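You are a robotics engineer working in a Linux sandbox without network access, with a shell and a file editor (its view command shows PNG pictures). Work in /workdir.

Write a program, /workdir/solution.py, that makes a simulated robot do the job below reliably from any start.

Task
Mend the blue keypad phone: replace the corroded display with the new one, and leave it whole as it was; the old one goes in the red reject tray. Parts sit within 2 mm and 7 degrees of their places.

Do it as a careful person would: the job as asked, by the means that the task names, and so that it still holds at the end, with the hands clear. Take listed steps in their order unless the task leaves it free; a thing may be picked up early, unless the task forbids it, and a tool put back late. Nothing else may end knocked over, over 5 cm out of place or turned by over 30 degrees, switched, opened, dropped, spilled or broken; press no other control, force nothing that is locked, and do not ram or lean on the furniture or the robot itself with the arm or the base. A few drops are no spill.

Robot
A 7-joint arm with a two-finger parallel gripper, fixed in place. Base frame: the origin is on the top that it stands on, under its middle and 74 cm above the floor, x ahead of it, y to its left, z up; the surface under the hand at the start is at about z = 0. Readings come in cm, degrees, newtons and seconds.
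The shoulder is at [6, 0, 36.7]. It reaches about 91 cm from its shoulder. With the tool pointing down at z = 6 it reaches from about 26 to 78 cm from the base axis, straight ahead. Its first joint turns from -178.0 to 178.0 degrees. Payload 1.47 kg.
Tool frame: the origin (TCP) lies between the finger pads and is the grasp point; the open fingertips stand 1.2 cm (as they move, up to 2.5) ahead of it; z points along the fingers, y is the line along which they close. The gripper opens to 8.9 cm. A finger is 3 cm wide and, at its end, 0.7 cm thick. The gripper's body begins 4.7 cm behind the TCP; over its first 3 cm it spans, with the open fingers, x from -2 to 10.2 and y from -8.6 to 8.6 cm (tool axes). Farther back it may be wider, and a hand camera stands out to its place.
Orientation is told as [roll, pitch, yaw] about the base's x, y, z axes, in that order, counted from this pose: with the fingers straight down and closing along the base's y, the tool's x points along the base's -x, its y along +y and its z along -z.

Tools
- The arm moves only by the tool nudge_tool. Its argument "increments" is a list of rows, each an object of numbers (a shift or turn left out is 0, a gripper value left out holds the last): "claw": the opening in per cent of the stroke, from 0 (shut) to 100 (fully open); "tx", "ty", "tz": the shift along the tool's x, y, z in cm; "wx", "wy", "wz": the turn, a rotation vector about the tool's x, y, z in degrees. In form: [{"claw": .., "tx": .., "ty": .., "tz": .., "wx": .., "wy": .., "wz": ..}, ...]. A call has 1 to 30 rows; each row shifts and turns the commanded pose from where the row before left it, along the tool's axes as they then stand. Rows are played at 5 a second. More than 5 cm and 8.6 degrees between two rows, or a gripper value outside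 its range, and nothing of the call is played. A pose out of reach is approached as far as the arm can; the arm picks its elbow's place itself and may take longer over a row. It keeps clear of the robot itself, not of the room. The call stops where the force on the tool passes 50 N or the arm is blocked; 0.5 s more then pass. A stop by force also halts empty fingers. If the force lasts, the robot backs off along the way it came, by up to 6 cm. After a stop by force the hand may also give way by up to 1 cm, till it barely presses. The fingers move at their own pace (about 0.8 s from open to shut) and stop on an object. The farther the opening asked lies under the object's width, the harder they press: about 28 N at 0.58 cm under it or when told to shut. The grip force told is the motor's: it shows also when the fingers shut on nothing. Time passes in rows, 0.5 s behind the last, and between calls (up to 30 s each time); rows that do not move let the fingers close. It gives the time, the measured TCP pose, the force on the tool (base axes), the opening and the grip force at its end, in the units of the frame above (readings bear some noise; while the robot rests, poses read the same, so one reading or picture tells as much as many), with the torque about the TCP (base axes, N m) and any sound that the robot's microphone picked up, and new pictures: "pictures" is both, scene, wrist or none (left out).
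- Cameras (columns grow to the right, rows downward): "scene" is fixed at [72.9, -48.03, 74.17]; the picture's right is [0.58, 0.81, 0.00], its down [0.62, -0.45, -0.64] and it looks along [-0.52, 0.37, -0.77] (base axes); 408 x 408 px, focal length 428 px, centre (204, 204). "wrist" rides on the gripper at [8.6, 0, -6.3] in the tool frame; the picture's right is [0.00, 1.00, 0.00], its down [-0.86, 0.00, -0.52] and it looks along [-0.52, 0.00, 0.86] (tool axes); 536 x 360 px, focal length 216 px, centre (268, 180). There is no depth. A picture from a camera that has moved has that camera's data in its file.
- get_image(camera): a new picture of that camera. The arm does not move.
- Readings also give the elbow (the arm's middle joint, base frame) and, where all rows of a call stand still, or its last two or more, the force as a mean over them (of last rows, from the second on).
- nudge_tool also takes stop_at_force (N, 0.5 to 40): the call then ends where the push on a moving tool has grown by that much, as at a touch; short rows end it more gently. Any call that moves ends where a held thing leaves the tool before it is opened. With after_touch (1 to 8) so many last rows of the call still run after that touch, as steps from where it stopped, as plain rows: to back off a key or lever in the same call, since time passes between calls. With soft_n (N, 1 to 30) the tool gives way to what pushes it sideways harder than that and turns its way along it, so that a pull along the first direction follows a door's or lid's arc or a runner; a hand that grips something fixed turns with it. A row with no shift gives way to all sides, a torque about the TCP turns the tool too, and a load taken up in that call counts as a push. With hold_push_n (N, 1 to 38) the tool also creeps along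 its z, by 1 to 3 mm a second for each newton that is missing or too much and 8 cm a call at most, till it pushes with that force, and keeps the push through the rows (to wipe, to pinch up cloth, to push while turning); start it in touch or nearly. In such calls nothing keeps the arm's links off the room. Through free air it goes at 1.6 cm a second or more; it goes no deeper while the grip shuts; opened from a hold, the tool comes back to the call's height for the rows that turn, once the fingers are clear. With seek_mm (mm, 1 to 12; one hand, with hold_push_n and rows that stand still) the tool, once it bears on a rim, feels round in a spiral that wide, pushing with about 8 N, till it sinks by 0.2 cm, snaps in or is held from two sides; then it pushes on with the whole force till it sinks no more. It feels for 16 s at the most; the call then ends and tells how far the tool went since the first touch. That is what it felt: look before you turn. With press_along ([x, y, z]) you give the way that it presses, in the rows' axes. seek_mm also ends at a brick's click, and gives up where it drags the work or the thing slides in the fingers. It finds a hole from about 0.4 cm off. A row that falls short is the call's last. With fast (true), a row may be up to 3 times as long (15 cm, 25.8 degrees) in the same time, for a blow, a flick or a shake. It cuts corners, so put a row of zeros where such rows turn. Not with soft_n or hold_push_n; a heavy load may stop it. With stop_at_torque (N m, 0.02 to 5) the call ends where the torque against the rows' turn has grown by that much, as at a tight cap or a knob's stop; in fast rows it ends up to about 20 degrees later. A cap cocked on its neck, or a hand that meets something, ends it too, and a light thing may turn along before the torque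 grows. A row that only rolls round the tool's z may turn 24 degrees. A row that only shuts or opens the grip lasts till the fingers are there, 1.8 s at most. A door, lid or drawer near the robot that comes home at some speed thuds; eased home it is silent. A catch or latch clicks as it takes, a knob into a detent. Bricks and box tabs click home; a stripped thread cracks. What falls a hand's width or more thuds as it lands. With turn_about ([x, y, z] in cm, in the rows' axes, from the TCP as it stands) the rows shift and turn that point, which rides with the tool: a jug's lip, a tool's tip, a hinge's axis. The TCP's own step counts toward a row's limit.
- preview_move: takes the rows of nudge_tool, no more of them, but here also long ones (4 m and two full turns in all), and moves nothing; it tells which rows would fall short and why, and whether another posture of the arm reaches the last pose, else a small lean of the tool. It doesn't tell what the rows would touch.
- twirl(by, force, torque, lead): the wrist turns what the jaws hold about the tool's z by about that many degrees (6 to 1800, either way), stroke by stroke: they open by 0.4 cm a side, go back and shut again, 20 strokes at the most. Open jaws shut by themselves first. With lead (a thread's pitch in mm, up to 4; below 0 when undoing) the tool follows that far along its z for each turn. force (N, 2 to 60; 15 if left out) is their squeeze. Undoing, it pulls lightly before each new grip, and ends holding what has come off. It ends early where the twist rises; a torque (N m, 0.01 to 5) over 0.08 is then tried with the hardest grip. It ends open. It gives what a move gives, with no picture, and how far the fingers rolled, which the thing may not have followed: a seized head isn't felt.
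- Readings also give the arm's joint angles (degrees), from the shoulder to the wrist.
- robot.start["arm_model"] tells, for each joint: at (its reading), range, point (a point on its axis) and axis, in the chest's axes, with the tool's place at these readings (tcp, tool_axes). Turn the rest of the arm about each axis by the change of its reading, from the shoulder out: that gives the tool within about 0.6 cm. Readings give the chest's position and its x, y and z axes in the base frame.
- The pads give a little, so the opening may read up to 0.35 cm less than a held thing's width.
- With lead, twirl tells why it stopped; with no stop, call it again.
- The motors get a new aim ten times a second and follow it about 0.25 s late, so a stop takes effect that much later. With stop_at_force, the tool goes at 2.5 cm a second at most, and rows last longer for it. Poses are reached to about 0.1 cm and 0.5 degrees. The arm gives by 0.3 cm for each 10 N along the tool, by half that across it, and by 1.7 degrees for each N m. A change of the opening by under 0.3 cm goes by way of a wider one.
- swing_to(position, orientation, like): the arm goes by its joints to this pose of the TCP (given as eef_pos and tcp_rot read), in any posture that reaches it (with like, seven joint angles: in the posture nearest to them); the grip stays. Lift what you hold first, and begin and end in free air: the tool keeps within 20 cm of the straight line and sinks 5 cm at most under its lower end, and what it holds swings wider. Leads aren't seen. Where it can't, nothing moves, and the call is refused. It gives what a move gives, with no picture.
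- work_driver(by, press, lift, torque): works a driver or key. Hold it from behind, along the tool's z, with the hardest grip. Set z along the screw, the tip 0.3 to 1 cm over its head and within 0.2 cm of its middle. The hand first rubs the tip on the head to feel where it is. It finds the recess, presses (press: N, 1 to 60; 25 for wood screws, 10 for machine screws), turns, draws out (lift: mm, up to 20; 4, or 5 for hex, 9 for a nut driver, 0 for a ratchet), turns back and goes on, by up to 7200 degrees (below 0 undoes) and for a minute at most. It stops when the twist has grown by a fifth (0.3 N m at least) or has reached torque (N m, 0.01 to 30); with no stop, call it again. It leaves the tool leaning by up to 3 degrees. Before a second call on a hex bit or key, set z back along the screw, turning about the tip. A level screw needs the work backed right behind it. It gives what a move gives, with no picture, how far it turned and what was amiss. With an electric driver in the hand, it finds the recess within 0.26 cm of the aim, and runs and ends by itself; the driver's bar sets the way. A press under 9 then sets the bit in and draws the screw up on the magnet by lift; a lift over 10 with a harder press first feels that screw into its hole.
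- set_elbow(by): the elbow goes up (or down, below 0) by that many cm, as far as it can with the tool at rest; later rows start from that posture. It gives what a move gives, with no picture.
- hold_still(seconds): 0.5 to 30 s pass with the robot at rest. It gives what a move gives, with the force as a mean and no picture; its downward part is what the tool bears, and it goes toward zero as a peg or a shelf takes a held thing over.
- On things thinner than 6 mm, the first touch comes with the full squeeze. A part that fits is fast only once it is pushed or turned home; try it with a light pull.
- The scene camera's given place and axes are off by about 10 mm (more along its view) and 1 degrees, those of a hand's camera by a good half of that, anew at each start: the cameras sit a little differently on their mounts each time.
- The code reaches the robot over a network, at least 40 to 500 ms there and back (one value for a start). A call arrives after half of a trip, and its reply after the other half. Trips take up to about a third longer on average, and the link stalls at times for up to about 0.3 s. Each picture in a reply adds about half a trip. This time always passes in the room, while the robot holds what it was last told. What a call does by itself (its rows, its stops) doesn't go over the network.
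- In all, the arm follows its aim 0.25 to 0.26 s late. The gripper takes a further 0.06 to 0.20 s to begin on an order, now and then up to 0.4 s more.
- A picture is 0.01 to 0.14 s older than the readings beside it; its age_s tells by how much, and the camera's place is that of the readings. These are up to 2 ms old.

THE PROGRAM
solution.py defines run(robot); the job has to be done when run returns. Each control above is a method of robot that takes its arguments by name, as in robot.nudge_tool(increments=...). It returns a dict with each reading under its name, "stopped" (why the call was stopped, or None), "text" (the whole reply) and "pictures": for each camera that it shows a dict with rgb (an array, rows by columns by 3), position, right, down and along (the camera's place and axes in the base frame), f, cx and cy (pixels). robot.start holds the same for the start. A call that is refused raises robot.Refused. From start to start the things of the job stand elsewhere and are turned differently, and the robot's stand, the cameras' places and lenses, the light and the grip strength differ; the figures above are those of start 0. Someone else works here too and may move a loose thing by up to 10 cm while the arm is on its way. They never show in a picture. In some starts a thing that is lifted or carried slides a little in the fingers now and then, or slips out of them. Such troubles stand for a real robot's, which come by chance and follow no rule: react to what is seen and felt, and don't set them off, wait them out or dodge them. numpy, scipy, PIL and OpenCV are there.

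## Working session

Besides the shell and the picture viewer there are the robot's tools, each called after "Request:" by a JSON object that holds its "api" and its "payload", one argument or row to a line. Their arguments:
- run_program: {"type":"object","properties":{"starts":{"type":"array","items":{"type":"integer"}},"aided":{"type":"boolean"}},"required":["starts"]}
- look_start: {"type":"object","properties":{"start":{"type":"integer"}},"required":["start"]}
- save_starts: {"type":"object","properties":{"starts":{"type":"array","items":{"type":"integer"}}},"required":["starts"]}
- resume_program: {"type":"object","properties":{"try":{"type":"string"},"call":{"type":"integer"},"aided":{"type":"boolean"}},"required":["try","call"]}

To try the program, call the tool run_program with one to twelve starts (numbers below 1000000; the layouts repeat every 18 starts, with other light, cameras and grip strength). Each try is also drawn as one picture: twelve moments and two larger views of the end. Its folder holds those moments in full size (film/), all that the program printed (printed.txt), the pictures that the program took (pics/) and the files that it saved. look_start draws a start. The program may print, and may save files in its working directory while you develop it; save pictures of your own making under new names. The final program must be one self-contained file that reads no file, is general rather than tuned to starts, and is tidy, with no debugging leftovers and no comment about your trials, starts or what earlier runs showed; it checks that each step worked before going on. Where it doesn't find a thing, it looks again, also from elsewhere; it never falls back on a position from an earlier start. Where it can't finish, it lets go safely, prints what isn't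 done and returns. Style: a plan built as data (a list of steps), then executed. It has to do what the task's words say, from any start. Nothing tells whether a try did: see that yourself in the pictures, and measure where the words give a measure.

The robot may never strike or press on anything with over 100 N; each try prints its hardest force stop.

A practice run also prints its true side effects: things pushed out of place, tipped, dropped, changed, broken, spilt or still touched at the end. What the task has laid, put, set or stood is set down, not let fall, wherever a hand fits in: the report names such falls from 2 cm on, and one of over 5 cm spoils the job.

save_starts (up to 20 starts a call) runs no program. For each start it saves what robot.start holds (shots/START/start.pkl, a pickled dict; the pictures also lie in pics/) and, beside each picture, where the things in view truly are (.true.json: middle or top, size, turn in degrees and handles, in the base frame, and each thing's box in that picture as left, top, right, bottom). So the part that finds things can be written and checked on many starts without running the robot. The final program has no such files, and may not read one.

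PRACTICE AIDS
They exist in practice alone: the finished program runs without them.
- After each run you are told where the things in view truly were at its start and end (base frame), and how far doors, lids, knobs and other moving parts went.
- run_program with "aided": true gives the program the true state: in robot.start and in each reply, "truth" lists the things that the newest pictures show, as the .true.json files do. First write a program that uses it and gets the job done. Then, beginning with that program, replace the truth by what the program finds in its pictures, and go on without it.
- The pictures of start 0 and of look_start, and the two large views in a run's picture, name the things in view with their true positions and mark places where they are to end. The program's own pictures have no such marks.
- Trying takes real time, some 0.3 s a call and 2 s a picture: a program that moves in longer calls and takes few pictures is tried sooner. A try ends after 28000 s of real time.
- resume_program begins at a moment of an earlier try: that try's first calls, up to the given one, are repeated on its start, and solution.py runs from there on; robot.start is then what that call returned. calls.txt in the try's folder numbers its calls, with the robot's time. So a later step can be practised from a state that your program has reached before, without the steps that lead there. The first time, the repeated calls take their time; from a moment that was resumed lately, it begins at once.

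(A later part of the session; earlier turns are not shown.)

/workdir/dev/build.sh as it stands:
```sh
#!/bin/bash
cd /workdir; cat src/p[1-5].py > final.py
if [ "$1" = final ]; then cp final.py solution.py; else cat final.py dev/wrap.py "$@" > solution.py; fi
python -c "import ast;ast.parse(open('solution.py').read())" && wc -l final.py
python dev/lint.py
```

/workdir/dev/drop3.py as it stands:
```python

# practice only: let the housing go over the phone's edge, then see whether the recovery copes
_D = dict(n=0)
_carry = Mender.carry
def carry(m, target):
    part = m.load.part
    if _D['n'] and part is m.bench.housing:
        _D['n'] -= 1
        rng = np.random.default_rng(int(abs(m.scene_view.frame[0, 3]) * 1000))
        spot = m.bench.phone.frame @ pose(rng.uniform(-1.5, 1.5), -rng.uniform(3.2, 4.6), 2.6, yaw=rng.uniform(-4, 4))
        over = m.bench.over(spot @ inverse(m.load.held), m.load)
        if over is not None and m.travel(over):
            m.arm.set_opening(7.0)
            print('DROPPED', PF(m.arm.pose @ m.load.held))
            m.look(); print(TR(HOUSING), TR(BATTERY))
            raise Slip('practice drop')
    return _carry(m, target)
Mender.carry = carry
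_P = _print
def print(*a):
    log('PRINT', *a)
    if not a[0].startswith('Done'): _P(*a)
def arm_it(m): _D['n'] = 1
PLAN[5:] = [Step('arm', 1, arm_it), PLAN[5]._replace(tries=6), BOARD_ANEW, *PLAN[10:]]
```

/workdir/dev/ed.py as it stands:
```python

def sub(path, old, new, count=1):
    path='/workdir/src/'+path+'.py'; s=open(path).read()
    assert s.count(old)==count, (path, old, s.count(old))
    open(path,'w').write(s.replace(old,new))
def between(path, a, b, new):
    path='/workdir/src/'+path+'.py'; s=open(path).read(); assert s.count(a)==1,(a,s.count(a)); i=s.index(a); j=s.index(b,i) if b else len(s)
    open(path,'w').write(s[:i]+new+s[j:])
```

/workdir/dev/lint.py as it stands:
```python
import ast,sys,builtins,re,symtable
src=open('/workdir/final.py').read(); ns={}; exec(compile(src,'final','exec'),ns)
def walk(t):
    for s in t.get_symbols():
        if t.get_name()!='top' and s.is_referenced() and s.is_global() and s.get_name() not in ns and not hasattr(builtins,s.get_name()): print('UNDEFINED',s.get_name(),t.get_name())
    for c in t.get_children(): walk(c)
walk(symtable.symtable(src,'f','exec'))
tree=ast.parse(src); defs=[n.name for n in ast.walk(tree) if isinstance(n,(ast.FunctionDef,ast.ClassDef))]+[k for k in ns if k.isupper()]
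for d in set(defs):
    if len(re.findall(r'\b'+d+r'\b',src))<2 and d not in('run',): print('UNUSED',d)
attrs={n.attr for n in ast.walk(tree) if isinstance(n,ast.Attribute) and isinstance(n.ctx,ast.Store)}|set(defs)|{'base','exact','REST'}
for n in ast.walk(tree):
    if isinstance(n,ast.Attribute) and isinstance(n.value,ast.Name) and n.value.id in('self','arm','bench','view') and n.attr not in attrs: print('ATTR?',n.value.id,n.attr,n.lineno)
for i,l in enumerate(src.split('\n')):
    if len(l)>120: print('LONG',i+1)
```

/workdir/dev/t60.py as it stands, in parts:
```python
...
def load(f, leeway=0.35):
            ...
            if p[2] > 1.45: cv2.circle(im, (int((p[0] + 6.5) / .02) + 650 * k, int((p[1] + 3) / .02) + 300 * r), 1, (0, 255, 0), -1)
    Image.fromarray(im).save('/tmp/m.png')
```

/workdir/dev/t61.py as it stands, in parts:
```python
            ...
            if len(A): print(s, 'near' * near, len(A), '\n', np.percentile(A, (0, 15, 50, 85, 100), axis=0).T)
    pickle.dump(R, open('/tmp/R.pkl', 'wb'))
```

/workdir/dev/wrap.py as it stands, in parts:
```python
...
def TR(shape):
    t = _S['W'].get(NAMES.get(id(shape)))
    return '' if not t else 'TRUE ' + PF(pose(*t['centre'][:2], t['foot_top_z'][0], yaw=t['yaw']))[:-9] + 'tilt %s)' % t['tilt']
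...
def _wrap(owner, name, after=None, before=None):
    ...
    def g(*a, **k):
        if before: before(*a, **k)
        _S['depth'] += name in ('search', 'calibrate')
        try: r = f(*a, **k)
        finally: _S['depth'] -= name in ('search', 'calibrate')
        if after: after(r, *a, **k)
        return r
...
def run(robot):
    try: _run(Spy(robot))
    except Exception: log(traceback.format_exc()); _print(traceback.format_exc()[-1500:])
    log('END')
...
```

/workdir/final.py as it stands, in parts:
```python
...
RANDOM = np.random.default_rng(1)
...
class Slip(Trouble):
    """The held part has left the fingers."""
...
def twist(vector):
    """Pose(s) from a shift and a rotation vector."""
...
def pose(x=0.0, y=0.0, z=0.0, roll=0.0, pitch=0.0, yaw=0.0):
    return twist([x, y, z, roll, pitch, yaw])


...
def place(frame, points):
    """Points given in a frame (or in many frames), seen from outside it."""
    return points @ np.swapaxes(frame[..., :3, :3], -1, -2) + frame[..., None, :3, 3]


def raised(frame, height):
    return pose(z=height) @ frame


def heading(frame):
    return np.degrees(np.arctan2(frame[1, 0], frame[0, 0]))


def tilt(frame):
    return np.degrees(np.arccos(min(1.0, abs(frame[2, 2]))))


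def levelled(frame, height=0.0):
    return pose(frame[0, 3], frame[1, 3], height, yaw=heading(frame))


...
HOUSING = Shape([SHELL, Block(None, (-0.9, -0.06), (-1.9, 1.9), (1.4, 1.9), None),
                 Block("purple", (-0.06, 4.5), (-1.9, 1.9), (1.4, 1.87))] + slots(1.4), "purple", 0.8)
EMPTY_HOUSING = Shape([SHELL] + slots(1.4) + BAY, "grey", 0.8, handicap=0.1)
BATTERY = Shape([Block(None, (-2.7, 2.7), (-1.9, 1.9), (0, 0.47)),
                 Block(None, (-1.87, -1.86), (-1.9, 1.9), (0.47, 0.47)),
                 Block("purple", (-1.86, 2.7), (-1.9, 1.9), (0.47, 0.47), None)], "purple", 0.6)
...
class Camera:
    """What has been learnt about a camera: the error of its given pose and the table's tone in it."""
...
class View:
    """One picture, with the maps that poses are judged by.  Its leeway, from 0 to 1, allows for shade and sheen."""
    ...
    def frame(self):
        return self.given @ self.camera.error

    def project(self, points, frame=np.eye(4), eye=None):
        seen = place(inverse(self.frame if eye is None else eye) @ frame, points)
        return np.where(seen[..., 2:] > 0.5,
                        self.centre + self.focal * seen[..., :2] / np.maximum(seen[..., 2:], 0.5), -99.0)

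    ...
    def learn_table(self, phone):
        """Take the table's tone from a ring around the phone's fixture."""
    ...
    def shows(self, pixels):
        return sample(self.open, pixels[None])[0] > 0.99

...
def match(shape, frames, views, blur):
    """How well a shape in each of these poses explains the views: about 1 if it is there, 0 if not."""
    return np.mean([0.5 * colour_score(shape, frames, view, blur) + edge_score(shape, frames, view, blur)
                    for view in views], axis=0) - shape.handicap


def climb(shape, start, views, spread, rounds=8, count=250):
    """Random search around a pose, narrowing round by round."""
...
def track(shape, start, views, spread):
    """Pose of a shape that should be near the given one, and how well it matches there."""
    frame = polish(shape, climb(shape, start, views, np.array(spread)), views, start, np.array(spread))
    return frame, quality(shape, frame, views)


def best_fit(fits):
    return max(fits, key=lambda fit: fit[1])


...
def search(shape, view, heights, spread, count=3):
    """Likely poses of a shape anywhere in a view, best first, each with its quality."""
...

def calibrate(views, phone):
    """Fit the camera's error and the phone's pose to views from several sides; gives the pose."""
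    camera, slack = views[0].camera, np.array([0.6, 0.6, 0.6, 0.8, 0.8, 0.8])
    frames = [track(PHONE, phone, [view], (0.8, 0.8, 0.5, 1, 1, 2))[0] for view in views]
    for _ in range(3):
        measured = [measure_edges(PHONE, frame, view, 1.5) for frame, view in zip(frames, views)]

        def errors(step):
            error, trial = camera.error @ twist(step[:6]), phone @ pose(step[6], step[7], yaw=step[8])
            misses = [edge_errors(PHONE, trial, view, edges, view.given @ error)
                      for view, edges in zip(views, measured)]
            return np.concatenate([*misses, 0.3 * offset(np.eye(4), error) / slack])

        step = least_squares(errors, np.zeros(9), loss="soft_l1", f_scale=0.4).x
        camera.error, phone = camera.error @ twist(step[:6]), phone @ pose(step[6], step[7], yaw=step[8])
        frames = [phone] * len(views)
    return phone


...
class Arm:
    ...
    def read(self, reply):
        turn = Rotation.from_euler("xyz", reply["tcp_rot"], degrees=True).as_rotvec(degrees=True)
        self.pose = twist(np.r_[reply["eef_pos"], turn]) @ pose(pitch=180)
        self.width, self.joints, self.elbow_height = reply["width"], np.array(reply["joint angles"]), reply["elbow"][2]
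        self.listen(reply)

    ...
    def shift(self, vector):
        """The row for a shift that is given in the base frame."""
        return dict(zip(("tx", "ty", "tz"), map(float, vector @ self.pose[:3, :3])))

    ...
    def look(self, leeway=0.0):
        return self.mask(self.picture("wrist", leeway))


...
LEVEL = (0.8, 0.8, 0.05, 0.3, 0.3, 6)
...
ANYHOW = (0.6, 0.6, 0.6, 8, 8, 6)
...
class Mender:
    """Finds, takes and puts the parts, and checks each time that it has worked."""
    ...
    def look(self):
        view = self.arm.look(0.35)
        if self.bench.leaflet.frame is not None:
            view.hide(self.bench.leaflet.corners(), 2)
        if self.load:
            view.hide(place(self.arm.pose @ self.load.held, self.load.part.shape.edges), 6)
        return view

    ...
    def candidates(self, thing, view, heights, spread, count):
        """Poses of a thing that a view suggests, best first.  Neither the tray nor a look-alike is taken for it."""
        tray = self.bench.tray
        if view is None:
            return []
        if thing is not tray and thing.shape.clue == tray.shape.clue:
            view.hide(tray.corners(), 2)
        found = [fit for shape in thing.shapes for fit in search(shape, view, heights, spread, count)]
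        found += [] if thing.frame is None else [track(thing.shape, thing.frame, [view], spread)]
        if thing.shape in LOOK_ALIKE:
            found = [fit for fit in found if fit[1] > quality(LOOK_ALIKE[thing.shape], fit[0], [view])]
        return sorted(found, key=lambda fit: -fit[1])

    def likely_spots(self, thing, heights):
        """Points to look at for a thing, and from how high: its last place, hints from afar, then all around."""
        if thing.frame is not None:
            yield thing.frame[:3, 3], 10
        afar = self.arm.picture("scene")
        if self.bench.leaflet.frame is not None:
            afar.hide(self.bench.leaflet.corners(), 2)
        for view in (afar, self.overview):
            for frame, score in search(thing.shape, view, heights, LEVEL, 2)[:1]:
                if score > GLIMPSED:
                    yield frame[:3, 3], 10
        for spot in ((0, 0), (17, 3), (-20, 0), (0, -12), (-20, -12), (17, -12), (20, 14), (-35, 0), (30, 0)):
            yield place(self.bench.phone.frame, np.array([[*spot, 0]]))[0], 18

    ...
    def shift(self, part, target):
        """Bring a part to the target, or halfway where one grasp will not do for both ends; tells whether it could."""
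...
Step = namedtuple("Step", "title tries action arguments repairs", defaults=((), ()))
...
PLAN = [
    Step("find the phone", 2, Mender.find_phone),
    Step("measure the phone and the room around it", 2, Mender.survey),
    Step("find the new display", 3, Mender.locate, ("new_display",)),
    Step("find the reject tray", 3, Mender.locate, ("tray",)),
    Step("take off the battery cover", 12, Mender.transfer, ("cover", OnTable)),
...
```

Request:
{"api": "run_program", "payload": {
  "starts": [12,16,6,0,3,9,17,13],
  "aided": true
}}

```text
start 12: the program ran to its end; ended at 230 s after 167 calls; force stops 0; side effects: none; picture: runs/078_start12/film.png
truly, at the start (base frame, cm): new display middle [1.6, -18.1, 1.6], turned 111.0 degrees; grey inner housing middle [17.7, -24.7, 2.7], turned 135.0 degrees; blue battery cover middle [17.7, -24.7, 3.7], turned 135.0 degrees; tray top [34.8, -41.6, 0.4], turned 99.0 degrees; red reject tray middle [34.8, -41.6, 1.0], turned 99.0 degrees
truly, at the end (base frame, cm): new display middle [1.6, -18.1, 1.6], turned 111.0 degrees; red circuit board middle [17.6, -24.7, 2.7], turned 135.0 degrees; round speaker middle [20.4, -27.4, 2.8], turned 135.0 degrees; purple keypad-phone battery middle [26.0, -14.0, 1.7], turned 135.0 degrees; phone fascia middle [17.7, -24.7, 2.2], turned 135.0 degrees; grey inner housing middle [27.2, -15.3, 0.9], turned 135.0 degrees; blue battery cover middle [38.7, -26.8, 0.4], turned 135.0 degrees; tray top [34.8, -41.6, 0.4], turned 99.0 degrees; small parts board middle [1.6, -18.1, 0.7], turned 111.0 degrees; leaflet middle [1.0, -39.5, 13.3], turned 135.0 degrees; red reject tray middle [34.8, -41.6, 1.0], turned 99.0 degrees
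DROPPED (-0.38 -3.47 4.28 yaw -3.1 tilt 0.1)
TRUE (-0.04 -4.87 0.00 yaw -1.9 tilt 29) TRUE (1.73 -5.36 1.60 yaw -1.9 tilt 29)
Trying again: practice drop.
Traceback (most recent call last):
  File "solution.py", line 1914, in run
    try: _run(Spy(robot))
         ~~~~^^^^^^^^^^^^
  File "solution.py", line 1834, in run
    mender.perform(step)
    ~~~~~~~~~~~~~~^^^^^^
  File "solution.py", line 1792, in perform
    return step.action(self, *step.arguments)
           ~~~~~~~~~~~^^^^^^^^^^^^^^^^^^^^^^^
  File "solution.py", line 1779, in seat_anew
    self.transfer(name, InPhone)
    ~~~~~~~~~~~~~^^^^^^^^^^^^^^^
  File "solution.py", line 1734, in transfer
    if stubborn or not self.shift(part, target):
                       ~~~~~~~~~~^^^^^^^^^^^^^^
  File "solution.py", line 1712, in shift
    choice = self.choose(part, target)
  File "solution.py", line 1888, in g
    try: r = f(*a, **k)
             ~^^^^^^^^^
  File "solution.py", line 1487, in choose
    for grasp, stop in self.options(part, target):
                       ~~~~~~~~~~~~^^^^^^^^^^^^^^
  File "solution.py", line 1478, in options
    if not target.exact or (flat and fits_phone(grasp.grip) and tool[:3, 0] @ part.seat.tool[:3, 0] > 0):
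                                                                              ~~~~~~~~~~~~~~^^^^^^^
TypeError: 'NoneType' object is not subscriptable

start 16: the program ran to its end; ended at 140 s after 134 calls; force stops 0; side effects: none; picture: runs/078_start16/film.png
truly, at the start (base frame, cm): new display middle [56.5, 7.8, 1.6], turned -32.0 degrees; phone fascia middle [35.0, 10.0, 2.2], turned 0.0 degrees; grey inner housing middle [35.0, 10.0, 2.7], turned 0.0 degrees; blue battery cover middle [35.0, 10.0, 3.7], turned 0.0 degrees; tray top [16.5, 14.2, 0.4], turned 15.0 degrees; leaflet middle [35.0, 32.4, 13.3], turned 0.0 degrees; small parts board middle [56.5, 7.8, 0.7], turned -32.0 degrees; red reject tray middle [16.5, 14.2, 1.0], turned 15.0 degrees
truly, at the end (base frame, cm): keypad middle [37.6, 10.0, 2.2], turned 0.0 degrees; new display middle [56.5, 7.8, 1.6], turned -32.0 degrees; red circuit board middle [35.1, 10.0, 2.7], turned 0.0 degrees; round speaker middle [31.2, 10.0, 2.8], turned 0.0 degrees; purple keypad-phone battery middle [36.8, -3.5, 1.7], turned 0.0 degrees; phone fascia middle [35.0, 10.0, 2.2], turned 0.0 degrees; grey inner housing middle [35.0, -3.5, 0.9], turned 0.0 degrees; blue battery cover middle [51.4, -3.4, 0.4], turned 0.0 degrees; tray top [16.5, 14.2, 0.4], turned 15.0 degrees; red reject tray middle [16.5, 14.2, 1.0], turned 15.0 degrees; leaflet middle [35.0, 32.4, 13.3], turned 0.0 degrees; small parts board middle [56.5, 7.8, 0.7], turned -32.0 degrees
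DROPPED (-0.56 -4.53 3.69 yaw -3.0 tilt 0.2)
TRUE (-0.63 -4.68 0.00 yaw -4.0 tilt 32) TRUE (1.17 -5.28 1.60 yaw -4.0 tilt 32)
Trying again: practice drop.
Traceback (most recent call last):
  File "solution.py", line 1914, in run
    try: _run(Spy(robot))
         ~~~~^^^^^^^^^^^^
  File "solution.py", line 1834, in run
    mender.perform(step)
    ~~~~~~~~~~~~~~^^^^^^
  File "solution.py", line 1792, in perform
    return step.action(self, *step.arguments)
           ~~~~~~~~~~~^^^^^^^^^^^^^^^^^^^^^^^
  File "solution.py", line 1779, in seat_anew
    self.transfer(name, InPhone)
    ~~~~~~~~~~~~~^^^^^^^^^^^^^^^
  File "solution.py", line 1734, in transfer
    if stubborn or not self.shift(part, target):
                       ~~~~~~~~~~^^^^^^^^^^^^^^
  File "solution.py", line 1712, in shift
    choice = self.choose(part, target)
  File "solution.py", line 1888, in g
    try: r = f(*a, **k)
             ~^^^^^^^^^
  File "solution.py", line 1487, in choose
    for grasp, stop in self.options(part, target):
                       ~~~~~~~~~~~~^^^^^^^^^^^^^^
  File "solution.py", line 1478, in options
    if not target.exact or (flat and fits_phone(grasp.grip) and tool[:3, 0] @ part.seat.tool[:3, 0] > 0):
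                                                                              ~~~~~~~~~~~~~~^^^^^^^
TypeError: 'NoneType' object is not subscriptable

start 6: the program ran to its end; ended at 193 s after 152 calls; force stops 0; side effects: none; picture: runs/078_start6/film.png
truly, at the start (base frame, cm): new display middle [20.7, -2.5, 1.6], turned -123.0 degrees; phone fascia middle [24.7, 10.6, 2.2], turned -135.0 degrees; grey inner housing middle [24.7, 10.6, 2.7], turned -135.0 degrees; blue battery cover middle [24.7, 10.6, 3.7], turned -135.0 degrees; tray top [37.9, 19.9, 0.4], turned -143.0 degrees; red reject tray middle [37.9, 19.9, 1.0], turned -143.0 degrees; leaflet middle [40.6, -5.2, 13.3], turned -135.0 degrees; small parts board middle [20.7, -2.5, 0.7], turned -123.0 degrees
truly, at the end (base frame, cm): keypad middle [22.9, 8.8, 2.2], turned -135.0 degrees; new display middle [20.7, -2.5, 1.6], turned -123.0 degrees; red circuit board middle [24.7, 10.5, 2.7], turned -135.0 degrees; round speaker middle [27.4, 13.3, 2.9], turned -135.0 degrees; purple keypad-phone battery middle [17.3, 22.2, 1.7], turned -135.0 degrees; phone fascia middle [24.7, 10.6, 2.2], turned -135.0 degrees; grey inner housing middle [18.6, 23.5, 0.9], turned -135.0 degrees; blue battery cover middle [33.5, 31.8, 0.4], turned -136.0 degrees; tray top [37.9, 19.9, 0.4], turned -143.0 degrees; red reject tray middle [37.9, 19.9, 1.0], turned -143.0 degrees; small parts board middle [20.7, -2.5, 0.7], turned -123.0 degrees; leaflet middle [40.6, -5.2, 13.3], turned -135.0 degrees
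DROPPED (-0.45 -3.83 3.89 yaw 2.3 tilt 0.1)
TRUE (-0.15 -6.47 0.00 yaw -8.5 tilt 11) TRUE (1.70 -6.88 1.70 yaw -8.5 tilt 11)
Trying again: practice drop.
Traceback (most recent call last):
  File "solution.py", line 1914, in run
    try: _run(Spy(robot))
         ~~~~^^^^^^^^^^^^
  File "solution.py", line 1834, in run
    mender.perform(step)
    ~~~~~~~~~~~~~~^^^^^^
  File "solution.py", line 1792, in perform
    return step.action(self, *step.arguments)
           ~~~~~~~~~~~^^^^^^^^^^^^^^^^^^^^^^^
  File "solution.py", line 1779, in seat_anew
    self.transfer(name, InPhone)
    ~~~~~~~~~~~~~^^^^^^^^^^^^^^^
  File "solution.py", line 1734, in transfer
    if stubborn or not self.shift(part, target):
                       ~~~~~~~~~~^^^^^^^^^^^^^^
  File "solution.py", line 1712, in shift
    choice = self.choose(part, target)
  File "solution.py", line 1888, in g
    try: r = f(*a, **k)
             ~^^^^^^^^^
  File "solution.py", line 1487, in choose
    for grasp, stop in self.options(part, target):
                       ~~~~~~~~~~~~^^^^^^^^^^^^^^
  File "solution.py", line 1478, in options
    if not target.exact or (flat and fits_phone(grasp.grip) and tool[:3, 0] @ part.seat.tool[:3, 0] > 0):
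                                                                              ~~~~~~~~~~~~~~^^^^^^^
TypeError: 'NoneType' object is not subscriptable

start 0: the program ran to its end; ended at 162 s after 152 calls; force stops 0; side effects: none; picture: runs/078_start0/film.png
truly, at the start (base frame, cm): new display middle [54.2, -9.5, 1.6], turned 17.0 degrees; phone fascia middle [35.0, -10.0, 2.2], turned 0.0 degrees; grey inner housing middle [35.0, -10.0, 2.7], turned 0.0 degrees; blue battery cover middle [35.0, -10.0, 3.7], turned 0.0 degrees; tray top [16.5, -15.5, 0.4], turned -7.0 degrees; red reject tray middle [16.5, -15.5, 1.0], turned -7.0 degrees; small parts board middle [54.2, -9.5, 0.7], turned 17.0 degrees; leaflet middle [36.0, 11.2, 13.3], turned 0.0 degrees
truly, at the end (base frame, cm): new display middle [54.2, -9.5, 1.6], turned 17.0 degrees; red circuit board middle [35.1, -10.0, 2.7], turned 0.0 degrees; round speaker middle [31.2, -10.0, 2.8], turned 0.0 degrees; purple keypad-phone battery middle [36.8, -23.5, 1.7], turned 0.0 degrees; phone fascia middle [35.0, -10.0, 2.2], turned 0.0 degrees; grey inner housing middle [35.0, -23.5, 0.9], turned 0.0 degrees; blue battery cover middle [51.4, -20.4, 0.4], turned 0.0 degrees; tray top [16.5, -15.5, 0.4], turned -7.0 degrees; leaflet middle [36.0, 11.2, 13.3], turned 0.0 degrees; red reject tray middle [16.5, -15.5, 1.0], turned -7.0 degrees; small parts board middle [54.2, -9.5, 0.7], turned 17.0 degrees
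DROPPED (0.40 -4.28 3.93 yaw 0.0 tilt 0.0)
TRUE (0.21 -4.86 0.00 yaw -2.2 tilt 30) TRUE (2.00 -5.47 1.60 yaw -2.2 tilt 30)
Trying again: practice drop.
Traceback (most recent call last):
  File "solution.py", line 1914, in run
    try: _run(Spy(robot))
         ~~~~^^^^^^^^^^^^
  File "solution.py", line 1834, in run
    mender.perform(step)
    ~~~~~~~~~~~~~~^^^^^^
  File "solution.py", line 1792, in perform
    return step.action(self, *step.arguments)
           ~~~~~~~~~~~^^^^^^^^^^^^^^^^^^^^^^^
  File "solution.py", line 1779, in seat_anew
    self.transfer(name, InPhone)
    ~~~~~~~~~~~~~^^^^^^^^^^^^^^^
  File "solution.py", line 1734, in transfer
    if stubborn or not self.shift(part, target):
                       ~~~~~~~~~~^^^^^^^^^^^^^^
  File "solution.py", line 1712, in shift
    choice = self.choose(part, target)
  File "solution.py", line 1888, in g
    try: r = f(*a, **k)
             ~^^^^^^^^^
  File "solution.py", line 1487, in choose
    for grasp, stop in self.options(part, target):
                       ~~~~~~~~~~~~^^^^^^^^^^^^^^
  File "solution.py", line 1478, in options
    if not target.exact or (flat and fits_phone(grasp.grip) and tool[:3, 0] @ part.seat.tool[:3, 0] > 0):
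                                                                              ~~~~~~~~~~~~~~^^^^^^^
TypeError: 'NoneType' object is not subscriptable

start 3: the program ran to its end; ended at 160 s after 149 calls; force stops 0; side effects: none; picture: runs/078_start3/film.png
truly, at the start (base frame, cm): new display middle [-4.5, -16.7, 1.6], turned 120.0 degrees; phone fascia middle [10.6, -24.7, 2.2], turned 135.0 degrees; grey inner housing middle [10.6, -24.7, 2.7], turned 135.0 degrees; blue battery cover middle [10.6, -24.7, 3.7], turned 135.0 degrees; tray top [25.2, -35.2, 0.4], turned 106.0 degrees; leaflet middle [-4.4, -40.3, 13.3], turned 135.0 degrees; small parts board middle [-4.5, -16.7, 0.7], turned 120.0 degrees; red reject tray middle [25.2, -35.2, 1.0], turned 106.0 degrees
truly, at the end (base frame, cm): new display middle [-4.5, -16.7, 1.6], turned 120.0 degrees; red circuit board middle [10.5, -24.7, 2.7], turned 135.0 degrees; round speaker middle [13.3, -27.4, 2.9], turned 135.0 degrees; purple keypad-phone battery middle [20.8, -15.9, 1.7], turned 135.0 degrees; phone fascia middle [10.6, -24.7, 2.2], turned 135.0 degrees; grey inner housing middle [22.1, -17.2, 0.9], turned 135.0 degrees; blue battery cover middle [34.9, -27.8, 0.4], turned 135.0 degrees; tray top [25.2, -35.2, 0.4], turned 106.0 degrees; small parts board middle [-4.5, -16.7, 0.7], turned 120.0 degrees; red reject tray middle [25.2, -35.2, 1.0], turned 106.0 degrees; leaflet middle [-4.4, -40.3, 13.3], turned 135.0 degrees
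DROPPED (0.52 -4.12 4.05 yaw -3.4 tilt 0.4)
TRUE (0.15 -7.37 0.00 yaw -9.3 tilt 8) TRUE (1.91 -7.74 1.60 yaw -9.3 tilt 8)
Trying again: practice drop.
Traceback (most recent call last):
  File "solution.py", line 1914, in run
    try: _run(Spy(robot))
         ~~~~^^^^^^^^^^^^
  File "solution.py", line 1834, in run
    mender.perform(step)
    ~~~~~~~~~~~~~~^^^^^^
  File "solution.py", line 1792, in perform
    return step.action(self, *step.arguments)
           ~~~~~~~~~~~^^^^^^^^^^^^^^^^^^^^^^^
  File "solution.py", line 1779, in seat_anew
    self.transfer(name, InPhone)
    ~~~~~~~~~~~~~^^^^^^^^^^^^^^^
  File "solution.py", line 1734, in transfer
    if stubborn or not self.shift(part, target):
                       ~~~~~~~~~~^^^^^^^^^^^^^^
  File "solution.py", line 1712, in shift
    choice = self.choose(part, target)
  File "solution.py", line 1888, in g
    try: r = f(*a, **k)
             ~^^^^^^^^^
  File "solution.py", line 1487, in choose
    for grasp, stop in self.options(part, target):
                       ~~~~~~~~~~~~^^^^^^^^^^^^^^
  File "solution.py", line 1478, in options
    if not target.exact or (flat and fits_phone(grasp.grip) and tool[:3, 0] @ part.seat.tool[:3, 0] > 0):
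                                                                              ~~~~~~~~~~~~~~^^^^^^^
TypeError: 'NoneType' object is not subscriptable

start 9: the program ran to its end; ended at 209 s after 186 calls; force stops 0; side effects: none; picture: runs/078_start9/film.png
truly, at the start (base frame, cm): new display middle [24.3, -4.7, 1.6], turned -125.0 degrees; phone fascia middle [24.7, 17.7, 2.2], turned -135.0 degrees; grey inner housing middle [24.7, 17.7, 2.7], turned -135.0 degrees; blue battery cover middle [24.7, 17.7, 3.7], turned -135.0 degrees; tray top [34.0, 34.5, 0.4], turned -135.0 degrees; red reject tray middle [34.0, 34.5, 1.0], turned -135.0 degrees
truly, at the end (base frame, cm): new display middle [24.3, -4.7, 1.6], turned -125.0 degrees; red circuit board middle [24.7, 17.6, 2.7], turned -135.0 degrees; round speaker middle [27.5, 20.4, 2.9], turned -135.0 degrees; purple keypad-phone battery middle [14.1, 26.1, 1.7], turned -136.0 degrees; phone fascia middle [24.7, 17.7, 2.2], turned -135.0 degrees; grey inner housing middle [15.4, 27.3, 0.9], turned -136.0 degrees; blue battery cover middle [40.5, 27.1, 0.4], turned -135.0 degrees; tray top [34.0, 34.5, 0.4], turned -135.0 degrees; red reject tray middle [34.0, 34.5, 1.0], turned -135.0 degrees; small parts board middle [24.3, -4.7, 0.7], turned -125.0 degrees; leaflet middle [48.8, 11.6, 13.3], turned -134.0 degrees
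DROPPED (-0.69 -3.90 3.74 yaw 0.2 tilt 0.2)
TRUE (-0.33 -6.94 0.00 yaw -0.8 tilt 68) TRUE (1.44 -7.71 1.30 yaw -0.8 tilt 68)
Trying again: practice drop.
Traceback (most recent call last):
  File "solution.py", line 1914, in run
    try: _run(Spy(robot))
         ~~~~^^^^^^^^^^^^
  File "solution.py", line 1834, in run
    mender.perform(step)
    ~~~~~~~~~~~~~~^^^^^^
  File "solution.py", line 1792, in perform
    return step.action(self, *step.arguments)
           ~~~~~~~~~~~^^^^^^^^^^^^^^^^^^^^^^^
  File "solution.py", line 1779, in seat_anew
    self.transfer(name, InPhone)
    ~~~~~~~~~~~~~^^^^^^^^^^^^^^^
  File "solution.py", line 1734, in transfer
    if stubborn or not self.shift(part, target):
                       ~~~~~~~~~~^^^^^^^^^^^^^^
  File "solution.py", line 1712, in shift
    choice = self.choose(part, target)
  File "solution.py", line 1888, in g
    try: r = f(*a, **k)
             ~^^^^^^^^^
  File "solution.py", line 1487, in choose
    for grasp, stop in self.options(part, target):
                       ~~~~~~~~~~~~^^^^^^^^^^^^^^
  File "solution.py", line 1478, in options
    if not target.exact or (flat and fits_phone(grasp.grip) and tool[:3, 0] @ part.seat.tool[:3, 0] > 0):
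                                                                              ~~~~~~~~~~~~~~^^^^^^^
TypeError: 'NoneType' object is not subscriptable

start 17: the program ran to its end; ended at 206 s after 172 calls; force stops 0; side effects: none; picture: runs/078_start17/film.png
truly, at the start (base frame, cm): new display middle [16.7, -5.6, 1.6], turned -141.0 degrees; phone fascia middle [30.0, -5.0, 2.2], turned 180.0 degrees; grey inner housing middle [30.0, -5.0, 2.7], turned 180.0 degrees; blue battery cover middle [30.0, -5.0, 3.7], turned 180.0 degrees; tray top [52.8, 1.4, 0.4], turned -145.0 degrees; leaflet middle [29.9, -27.0, 13.3], turned 179.0 degrees; small parts board middle [16.6, -5.6, 0.7], turned -141.0 degrees
truly, at the end (base frame, cm): new display middle [16.7, -5.6, 1.6], turned -141.0 degrees; red circuit board middle [29.9, -5.0, 2.7], turned 180.0 degrees; round speaker middle [33.8, -5.0, 2.9], turned -180.0 degrees; purple keypad-phone battery middle [29.6, 8.6, 1.7], turned -179.0 degrees; phone fascia middle [30.0, -5.0, 2.2], turned 180.0 degrees; grey inner housing middle [31.4, 8.6, 0.9], turned -179.0 degrees; blue battery cover middle [47.9, -11.0, 0.4], turned 180.0 degrees; tray top [52.8, 1.4, 0.4], turned -145.0 degrees; small parts board middle [16.6, -5.6, 0.7], turned -141.0 degrees; leaflet middle [29.9, -27.0, 13.3], turned 179.0 degrees; red reject tray middle [52.8, 1.4, 1.0], turned -145.0 degrees
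DROPPED (0.73 -3.73 3.84 yaw 3.3 tilt 0.0)
TRUE (0.69 -6.07 0.00 yaw 4.0 tilt 20) TRUE (2.59 -6.27 1.60 yaw 4.0 tilt 20)
Trying again: practice drop.
Traceback (most recent call last):
  File "solution.py", line 1914, in run
    try: _run(Spy(robot))
         ~~~~^^^^^^^^^^^^
  File "solution.py", line 1834, in run
    mender.perform(step)
    ~~~~~~~~~~~~~~^^^^^^
  File "solution.py", line 1792, in perform
    return step.action(self, *step.arguments)
           ~~~~~~~~~~~^^^^^^^^^^^^^^^^^^^^^^^
  File "solution.py", line 1779, in seat_anew
    self.transfer(name, InPhone)
    ~~~~~~~~~~~~~^^^^^^^^^^^^^^^
  File "solution.py", line 1734, in transfer
    if stubborn or not self.shift(part, target):
                       ~~~~~~~~~~^^^^^^^^^^^^^^
  File "solution.py", line 1712, in shift
    choice = self.choose(part, target)
  File "solution.py", line 1888, in g
    try: r = f(*a, **k)
             ~^^^^^^^^^
  File "solution.py", line 1487, in choose
    for grasp, stop in self.options(part, target):
                       ~~~~~~~~~~~~^^^^^^^^^^^^^^
  File "solution.py", line 1478, in options
    if not target.exact or (flat and fits_phone(grasp.grip) and tool[:3, 0] @ part.seat.tool[:3, 0] > 0):
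                                                                              ~~~~~~~~~~~~~~^^^^^^^
TypeError: 'NoneType' object is not subscriptable

start 13: the program ran to its end; ended at 187 s after 171 calls; force stops 0; side effects: none; picture: runs/078_start13/film.png
truly, at the start (base frame, cm): new display middle [4.8, -19.1, 1.6], turned 122.0 degrees; phone fascia middle [17.7, -24.7, 2.2], turned 135.0 degrees; grey inner housing middle [17.7, -24.7, 2.7], turned 135.0 degrees; blue battery cover middle [17.7, -24.7, 3.7], turned 135.0 degrees; tray top [32.3, -38.6, 0.4], turned 136.0 degrees; leaflet middle [5.8, -43.6, 13.3], turned 134.0 degrees; small parts board middle [4.8, -19.1, 0.7], turned 122.0 degrees
truly, at the end (base frame, cm): keypad middle [15.8, -22.9, 2.2], turned 135.0 degrees; new display middle [4.8, -19.1, 1.6], turned 122.0 degrees; red circuit board middle [17.6, -24.7, 2.7], turned 135.0 degrees; round speaker middle [20.4, -27.5, 2.8], turned 135.0 degrees; purple keypad-phone battery middle [26.1, -14.0, 1.7], turned 135.0 degrees; phone fascia middle [17.7, -24.7, 2.2], turned 135.0 degrees; grey inner housing middle [27.3, -15.3, 0.9], turned 135.0 degrees; blue battery cover middle [37.9, -27.7, 0.4], turned 135.0 degrees; tray top [32.3, -38.6, 0.4], turned 136.0 degrees; small parts board middle [4.8, -19.1, 0.7], turned 122.0 degrees; leaflet middle [5.8, -43.6, 13.3], turned 134.0 degrees; red reject tray middle [32.3, -38.6, 1.0], turned 136.0 degrees
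DROPPED (0.21 -4.68 3.65 yaw 0.8 tilt 0.1)
TRUE (0.21 -4.73 0.00 yaw 2.1 tilt 30) TRUE (1.98 -5.08 1.60 yaw 2.1 tilt 30)
Trying again: practice drop.
Traceback (most recent call last):
  File "solution.py", line 1914, in run
    try: _run(Spy(robot))
         ~~~~^^^^^^^^^^^^
  File "solution.py", line 1834, in run
    mender.perform(step)
    ~~~~~~~~~~~~~~^^^^^^
  File "solution.py", line 1792, in perform
    return step.action(self, *step.arguments)
           ~~~~~~~~~~~^^^^^^^^^^^^^^^^^^^^^^^
  File "solution.py", line 1779, in seat_anew
    self.transfer(name, InPhone)
    ~~~~~~~~~~~~~^^^^^^^^^^^^^^^
  File "solution.py", line 1734, in transfer
    if stubborn or not self.shift(part, target):
                       ~~~~~~~~~~^^^^^^^^^^^^^^
  File "solution.py", line 1712, in shift
    choice = self.choose(part, target)
  File "solution.py", line 1888, in g
    try: r = f(*a, **k)
             ~^^^^^^^^^
  File "solution.py", line 1487, in choose
    for grasp, stop in self.options(part, target):
                       ~~~~~~~~~~~~^^^^^^^^^^^^^^
  File "solution.py", line 1478, in options
    if not target.exact or (flat and fits_phone(grasp.grip) and tool[:3, 0] @ part.seat.tool[:3, 0] > 0):
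                                                                              ~~~~~~~~~~~~~~^^^^^^^
TypeError: 'NoneType' object is not subscriptable
```

```bash
cd /workdir; sed -i 's/_print(traceback.format_exc()\[-1500:\])/_print(traceback.format_exc()[-300:])/' dev/wrap.py; cat > dev/t62.py <<'EOF'
from t61 import *
R = pickle.load(open('/tmp/R.pkl', 'rb'))
cells = []
sel = sorted(R, key=lambda r: -r[3][3])[:40:5] + [r for r in R if r[0] == 'empty' and r[2] < 19 and r[3][2] == 0][:8]
for r in sel:
    v, d = load('runs/' + r[1]); im = d['pic']['rgb'].copy()
    for k, (F, q) in enumerate(search(EMPTY_HOUSING, v, H, ANYHOW, 3)[:1]):
        for p in v.project(EMPTY_HOUSING.edges, F): cv2.circle(im, tuple(int(x) for x in p), 1, (0, 255, 0), -1)
        cv2.putText(im, '%.2f %s' % (q, r[0]), (5, 25), 0, 0.9, (255, 255, 0), 2)
    cells.append(cv2.resize(im, (322, 216), interpolation=cv2.INTER_AREA))
Image.fromarray(np.vstack([np.hstack(cells[i:i + 4]) for i in range(0, 16, 4)])).save('/tmp/m.png')
EOF
python dev/t62.py
```

```text
(no output)
```

View /tmp/m.png

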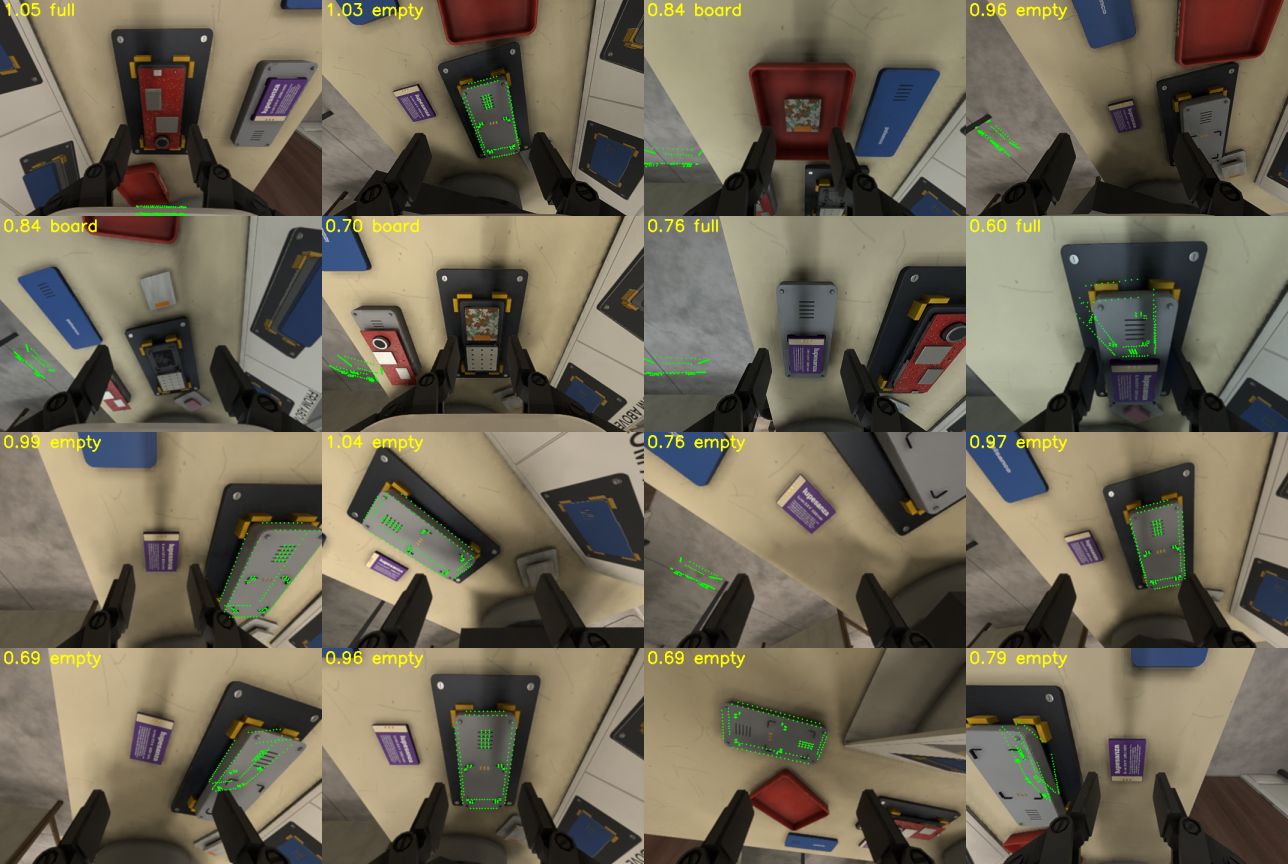

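```bash
cd /workdir; cat > dev/t63.py <<'EOF'
from t61 import *
import time
def search_near(shape, view, frame, count=3):
    trials = levelled(frame, 1.2) @ twist(RANDOM.normal(size=(6000, 6)) * (2, 3, 0.8, 20, 4, 8))
    trials[0] = levelled(frame, 1.2)
    trials = trials[np.argsort(-match(shape, trials, [view], 3.0))[:count]]
    return [track(shape, climb(shape, t, [view], np.array((1.0, 0.8, 0.6, 15, 5, 6))), [view], ANYHOW) for t in trials]
def job(a):
    kind, f = a
    if kind == 'raw':
        j = json.load(open(f[:-3] + 'json')); j['rgb'] = np.array(Image.open(f).convert('RGB')); v = View(j, Camera(), 0.35)
        v.learn_table(pose(17.7, -24.7, 0, yaw=135)); h = dict(centre=[21.6, -22.0, 2.1], yaw=133)
    else:
        v, d = load('runs/' + f); h = d['T']['grey inner housing']
    T = pose(*h['centre'][:2], 0, yaw=h['yaw'])
    if v.shows(v.project(EMPTY_HOUSING.spots, raised(T, h['centre'][2] - 0.8))).mean() < 0.85: return
    good = lambda F: np.linalg.norm(place(F, np.array([[0, 0, .7]]))[0, :2] - h['centre'][:2]) < 0.9 and abs((heading(F) - h['yaw'] + 180) % 360 - 180) < 5
    out = []
    for k in range(3):
        t0 = time.time()
        r = search_near(EMPTY_HOUSING, v, T @ twist(RANDOM.normal(size=6) * [1, 2.5, 0, 0, 0, 6]), 6)
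        out.append((kind, max([q for F, q in r if good(F)], default=0), max([q for F, q in r if not good(F)], default=0), sum(good(F) and q > 0.85 for F, q in r), time.time() - t0, tilt(best_fit(r)[0])))
    return out
if __name__ == '__main__':
    R = pickle.load(open('/tmp/R.pkl', 'rb'))
    jobs = [(r[0], r[1]) for r in R if r[2] < 19 and r[0] != 'none'] + [('raw', f'runs/076_start90012/pics/{n}_wrist.png') for n in (318, 322, 327, 338, 343, 354, 359)]
    O = [x for o in Pool(2).map(job, jobs) if o for x in o]
    for s in ('empty', 'raw', 'full', 'board'):
        A = np.array([o[1:] for o in O if o[0] == s]); print(s, len(A)); print(np.percentile(A, (0, 5, 15, 50, 85, 100), axis=0).T)
EOF
time OMP_NUM_THREADS=1 python dev/t63.py
```

```text
empty 93
[[0.87 0.88 0.91 0.99 1.06 1.11]
 [0.   0.   0.   0.   0.   0.94]
 [2.   5.   6.   6.   6.   6.  ]
 [0.45 0.47 0.48 0.52 0.59 0.64]
 [0.09 0.12 0.18 0.5  0.94 4.43]]
raw 21
[[ 0.96  0.96  0.96  1.03  1.09  1.1 ]
 [ 0.    0.    0.    0.    0.74  0.86]
 [ 4.    4.    5.    6.    6.    6.  ]
 [ 0.47  0.48  0.48  0.5   0.59  0.6 ]
 [29.15 29.16 29.32 29.74 30.09 30.28]]
full 123
[[ 0.    0.    0.    0.    0.71  0.76]
 [ 0.    0.43  0.54  0.65  0.84  0.99]
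 [ 0.    0.    0.    0.    0.    0.  ]
 [ 0.37  0.47  0.48  0.52  0.61  0.64]
 [ 0.32  0.46  5.37 31.66 65.76 84.27]]
board 39
[[ 0.    0.    0.    0.    0.33  0.36]
 [-0.09  0.    0.31  0.57  0.76  0.95]
 [ 0.    0.    0.    0.    0.    0.  ]
 [ 0.27  0.36  0.41  0.5   0.57  0.66]
 [12.1  16.23 30.09 46.83 77.15 83.35]]
real	1m15.940s
user	2m22.540s
sys	0m2.252s
```

```bash
cd /workdir/dev; cat > /tmp/e.py <<'EOF'
from ed import *
sub('p2', '''def calibrate(views''', '''def search_near(shape, view, last, spread):
    """Likely poses of a shape that has no telling colour, if it has fallen or slid from about its last pose."""
    scatter = np.array([2, 3, 0.8, 20, 4, 8])
    trials = levelled(last, 1.2) @ twist(np.r_[np.zeros((1, 6)), RANDOM.normal(size=(6000, 6)) * scatter])
    found = [track(shape, climb(shape, trial, [view], 0.6 * scatter), [view], spread)
             for trial in trials[np.argsort(-match(shape, trials, [view], 3.0))[:3]]]
    return [(frame, score) for frame, score in found if tilt(frame) < 45]


def calibrate(views''')
sub('p5', '''        found = [fit for shape in thing.shapes for fit in search(shape, view, heights, spread, count)]
        found += [] if thing.frame is None else [track(thing.shape, thing.frame, [view], spread)]
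''', '''        found = search(thing.shapes[0], view, heights, spread, count)
        if thing.frame is not None:
            found += [track(thing.shape, thing.frame, [view], spread)]
            found += [fit for shape in thing.shapes[1:] for fit in search_near(shape, view, thing.frame, spread)]
''')
sub('p5', "for frame, score in search(thing.shape, view, heights, LEVEL, 2)[:1]:", "for frame, score in search(thing.shapes[0], view, heights, LEVEL, 2)[:1]:")
EOF
PYTHONPATH=. python /tmp/e.py
sed -i "s/name in ('search', 'calibrate')/name in ('search', 'calibrate', 'search_near')/g" wrap.py
echo "_wrap(None, 'search_near', lambda r, sh, *a: log('    search near', ' '.join('%.2f %s' % (q, PF(F)) for F, q in r), TR(sh)))" >> wrap.py
python - <<'EOF'
s=open('drop3.py').read()
s=s[:s.index('def arm_it')]+'''def arm_it(m): _D['n'] = 1
def lose(m):
    """lay the battery beside the fixture and forget about it"""
    b = m.bench; bat = b.battery
    rng = np.random.default_rng(int(abs(m.scene_view.frame[1, 3]) * 1000))
    spot = b.phone.frame @ pose(rng.uniform(0, 3), -rng.uniform(9.5, 11.5), 0, yaw=rng.uniform(-25, 25))
    class Here(Target):
        def goals(s): return spot[None]
    bat.frame = b.phone.frame @ bat.seat.frame; bat.sure = bat.seated = True; b.housing.shape = EMPTY_HOUSING
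    m.shift(bat, Here(b, bat))
    bat.frame = bat.seat.seen = bat.seat.tool = None; bat.sure = False
_release = Mender.release
def release(m, *a):
    _release(m, *a)
    if _D.pop('forget', 0): m.bench.housing.shape = HOUSING
Mender.release = release
def tell(m): m.look(); print('END', TR(BATTERY), TR(HOUSING))
PLAN[5:] = [Step('lose', 2, lose), Step('arm', 1, arm_it), PLAN[5]._replace(tries=6), PLAN[6], *PLAN[9:13], Step('tell', 1, tell), *PLAN[13:]]
'''
s=s.replace("            raise Slip('practice drop')","            _D['forget'] = 1\n            raise Slip('practice drop')")
open('drop4.py','w').write(s)
EOF
cd ..; dev/build.sh dev/drop4.py; sed -i 's/^def search_near/def search_near0/; s/6\]), 6)$/6]), ANYHOW) or [(np.eye(4), 0)]/' dev/t63.py;  OMP_NUM_THREADS=1 python dev/t63.py
```

```text
1850 final.py
empty 93
[[0.87 0.88 0.91 0.99 1.06 1.11]
 [0.   0.   0.   0.   0.   0.85]
 [1.   2.6  3.   3.   3.   3.  ]
 [0.27 0.28 0.29 0.31 0.4  0.45]
 [0.1  0.17 0.2  0.52 0.99 4.6 ]]
raw 21
[[ 0.96  0.96  0.96  1.03  1.09  1.1 ]
 [ 0.    0.    0.    0.    0.    0.71]
 [ 2.    2.    3.    3.    3.    3.  ]
 [ 0.29  0.3   0.31  0.33  0.4   0.43]
 [29.07 29.15 29.17 29.73 29.94 30.47]]
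full 123
[[ 0.    0.    0.    0.    0.66  0.76]
 [ 0.    0.    0.    0.57  0.67  0.73]
 [ 0.    0.    0.    0.    0.    0.  ]
 [ 0.27  0.28  0.3   0.32  0.41  0.46]
 [ 0.    0.21  0.47 19.15 27.9  43.49]]
board 39
[[ 0.    0.    0.    0.    0.28  0.29]
 [ 0.    0.    0.    0.49  0.57  0.6 ]
 [ 0.    0.    0.    0.    0.    0.  ]
 [ 0.2   0.26  0.29  0.31  0.38  0.42]
 [ 0.    0.    1.38 19.75 30.15 40.6 ]]
```

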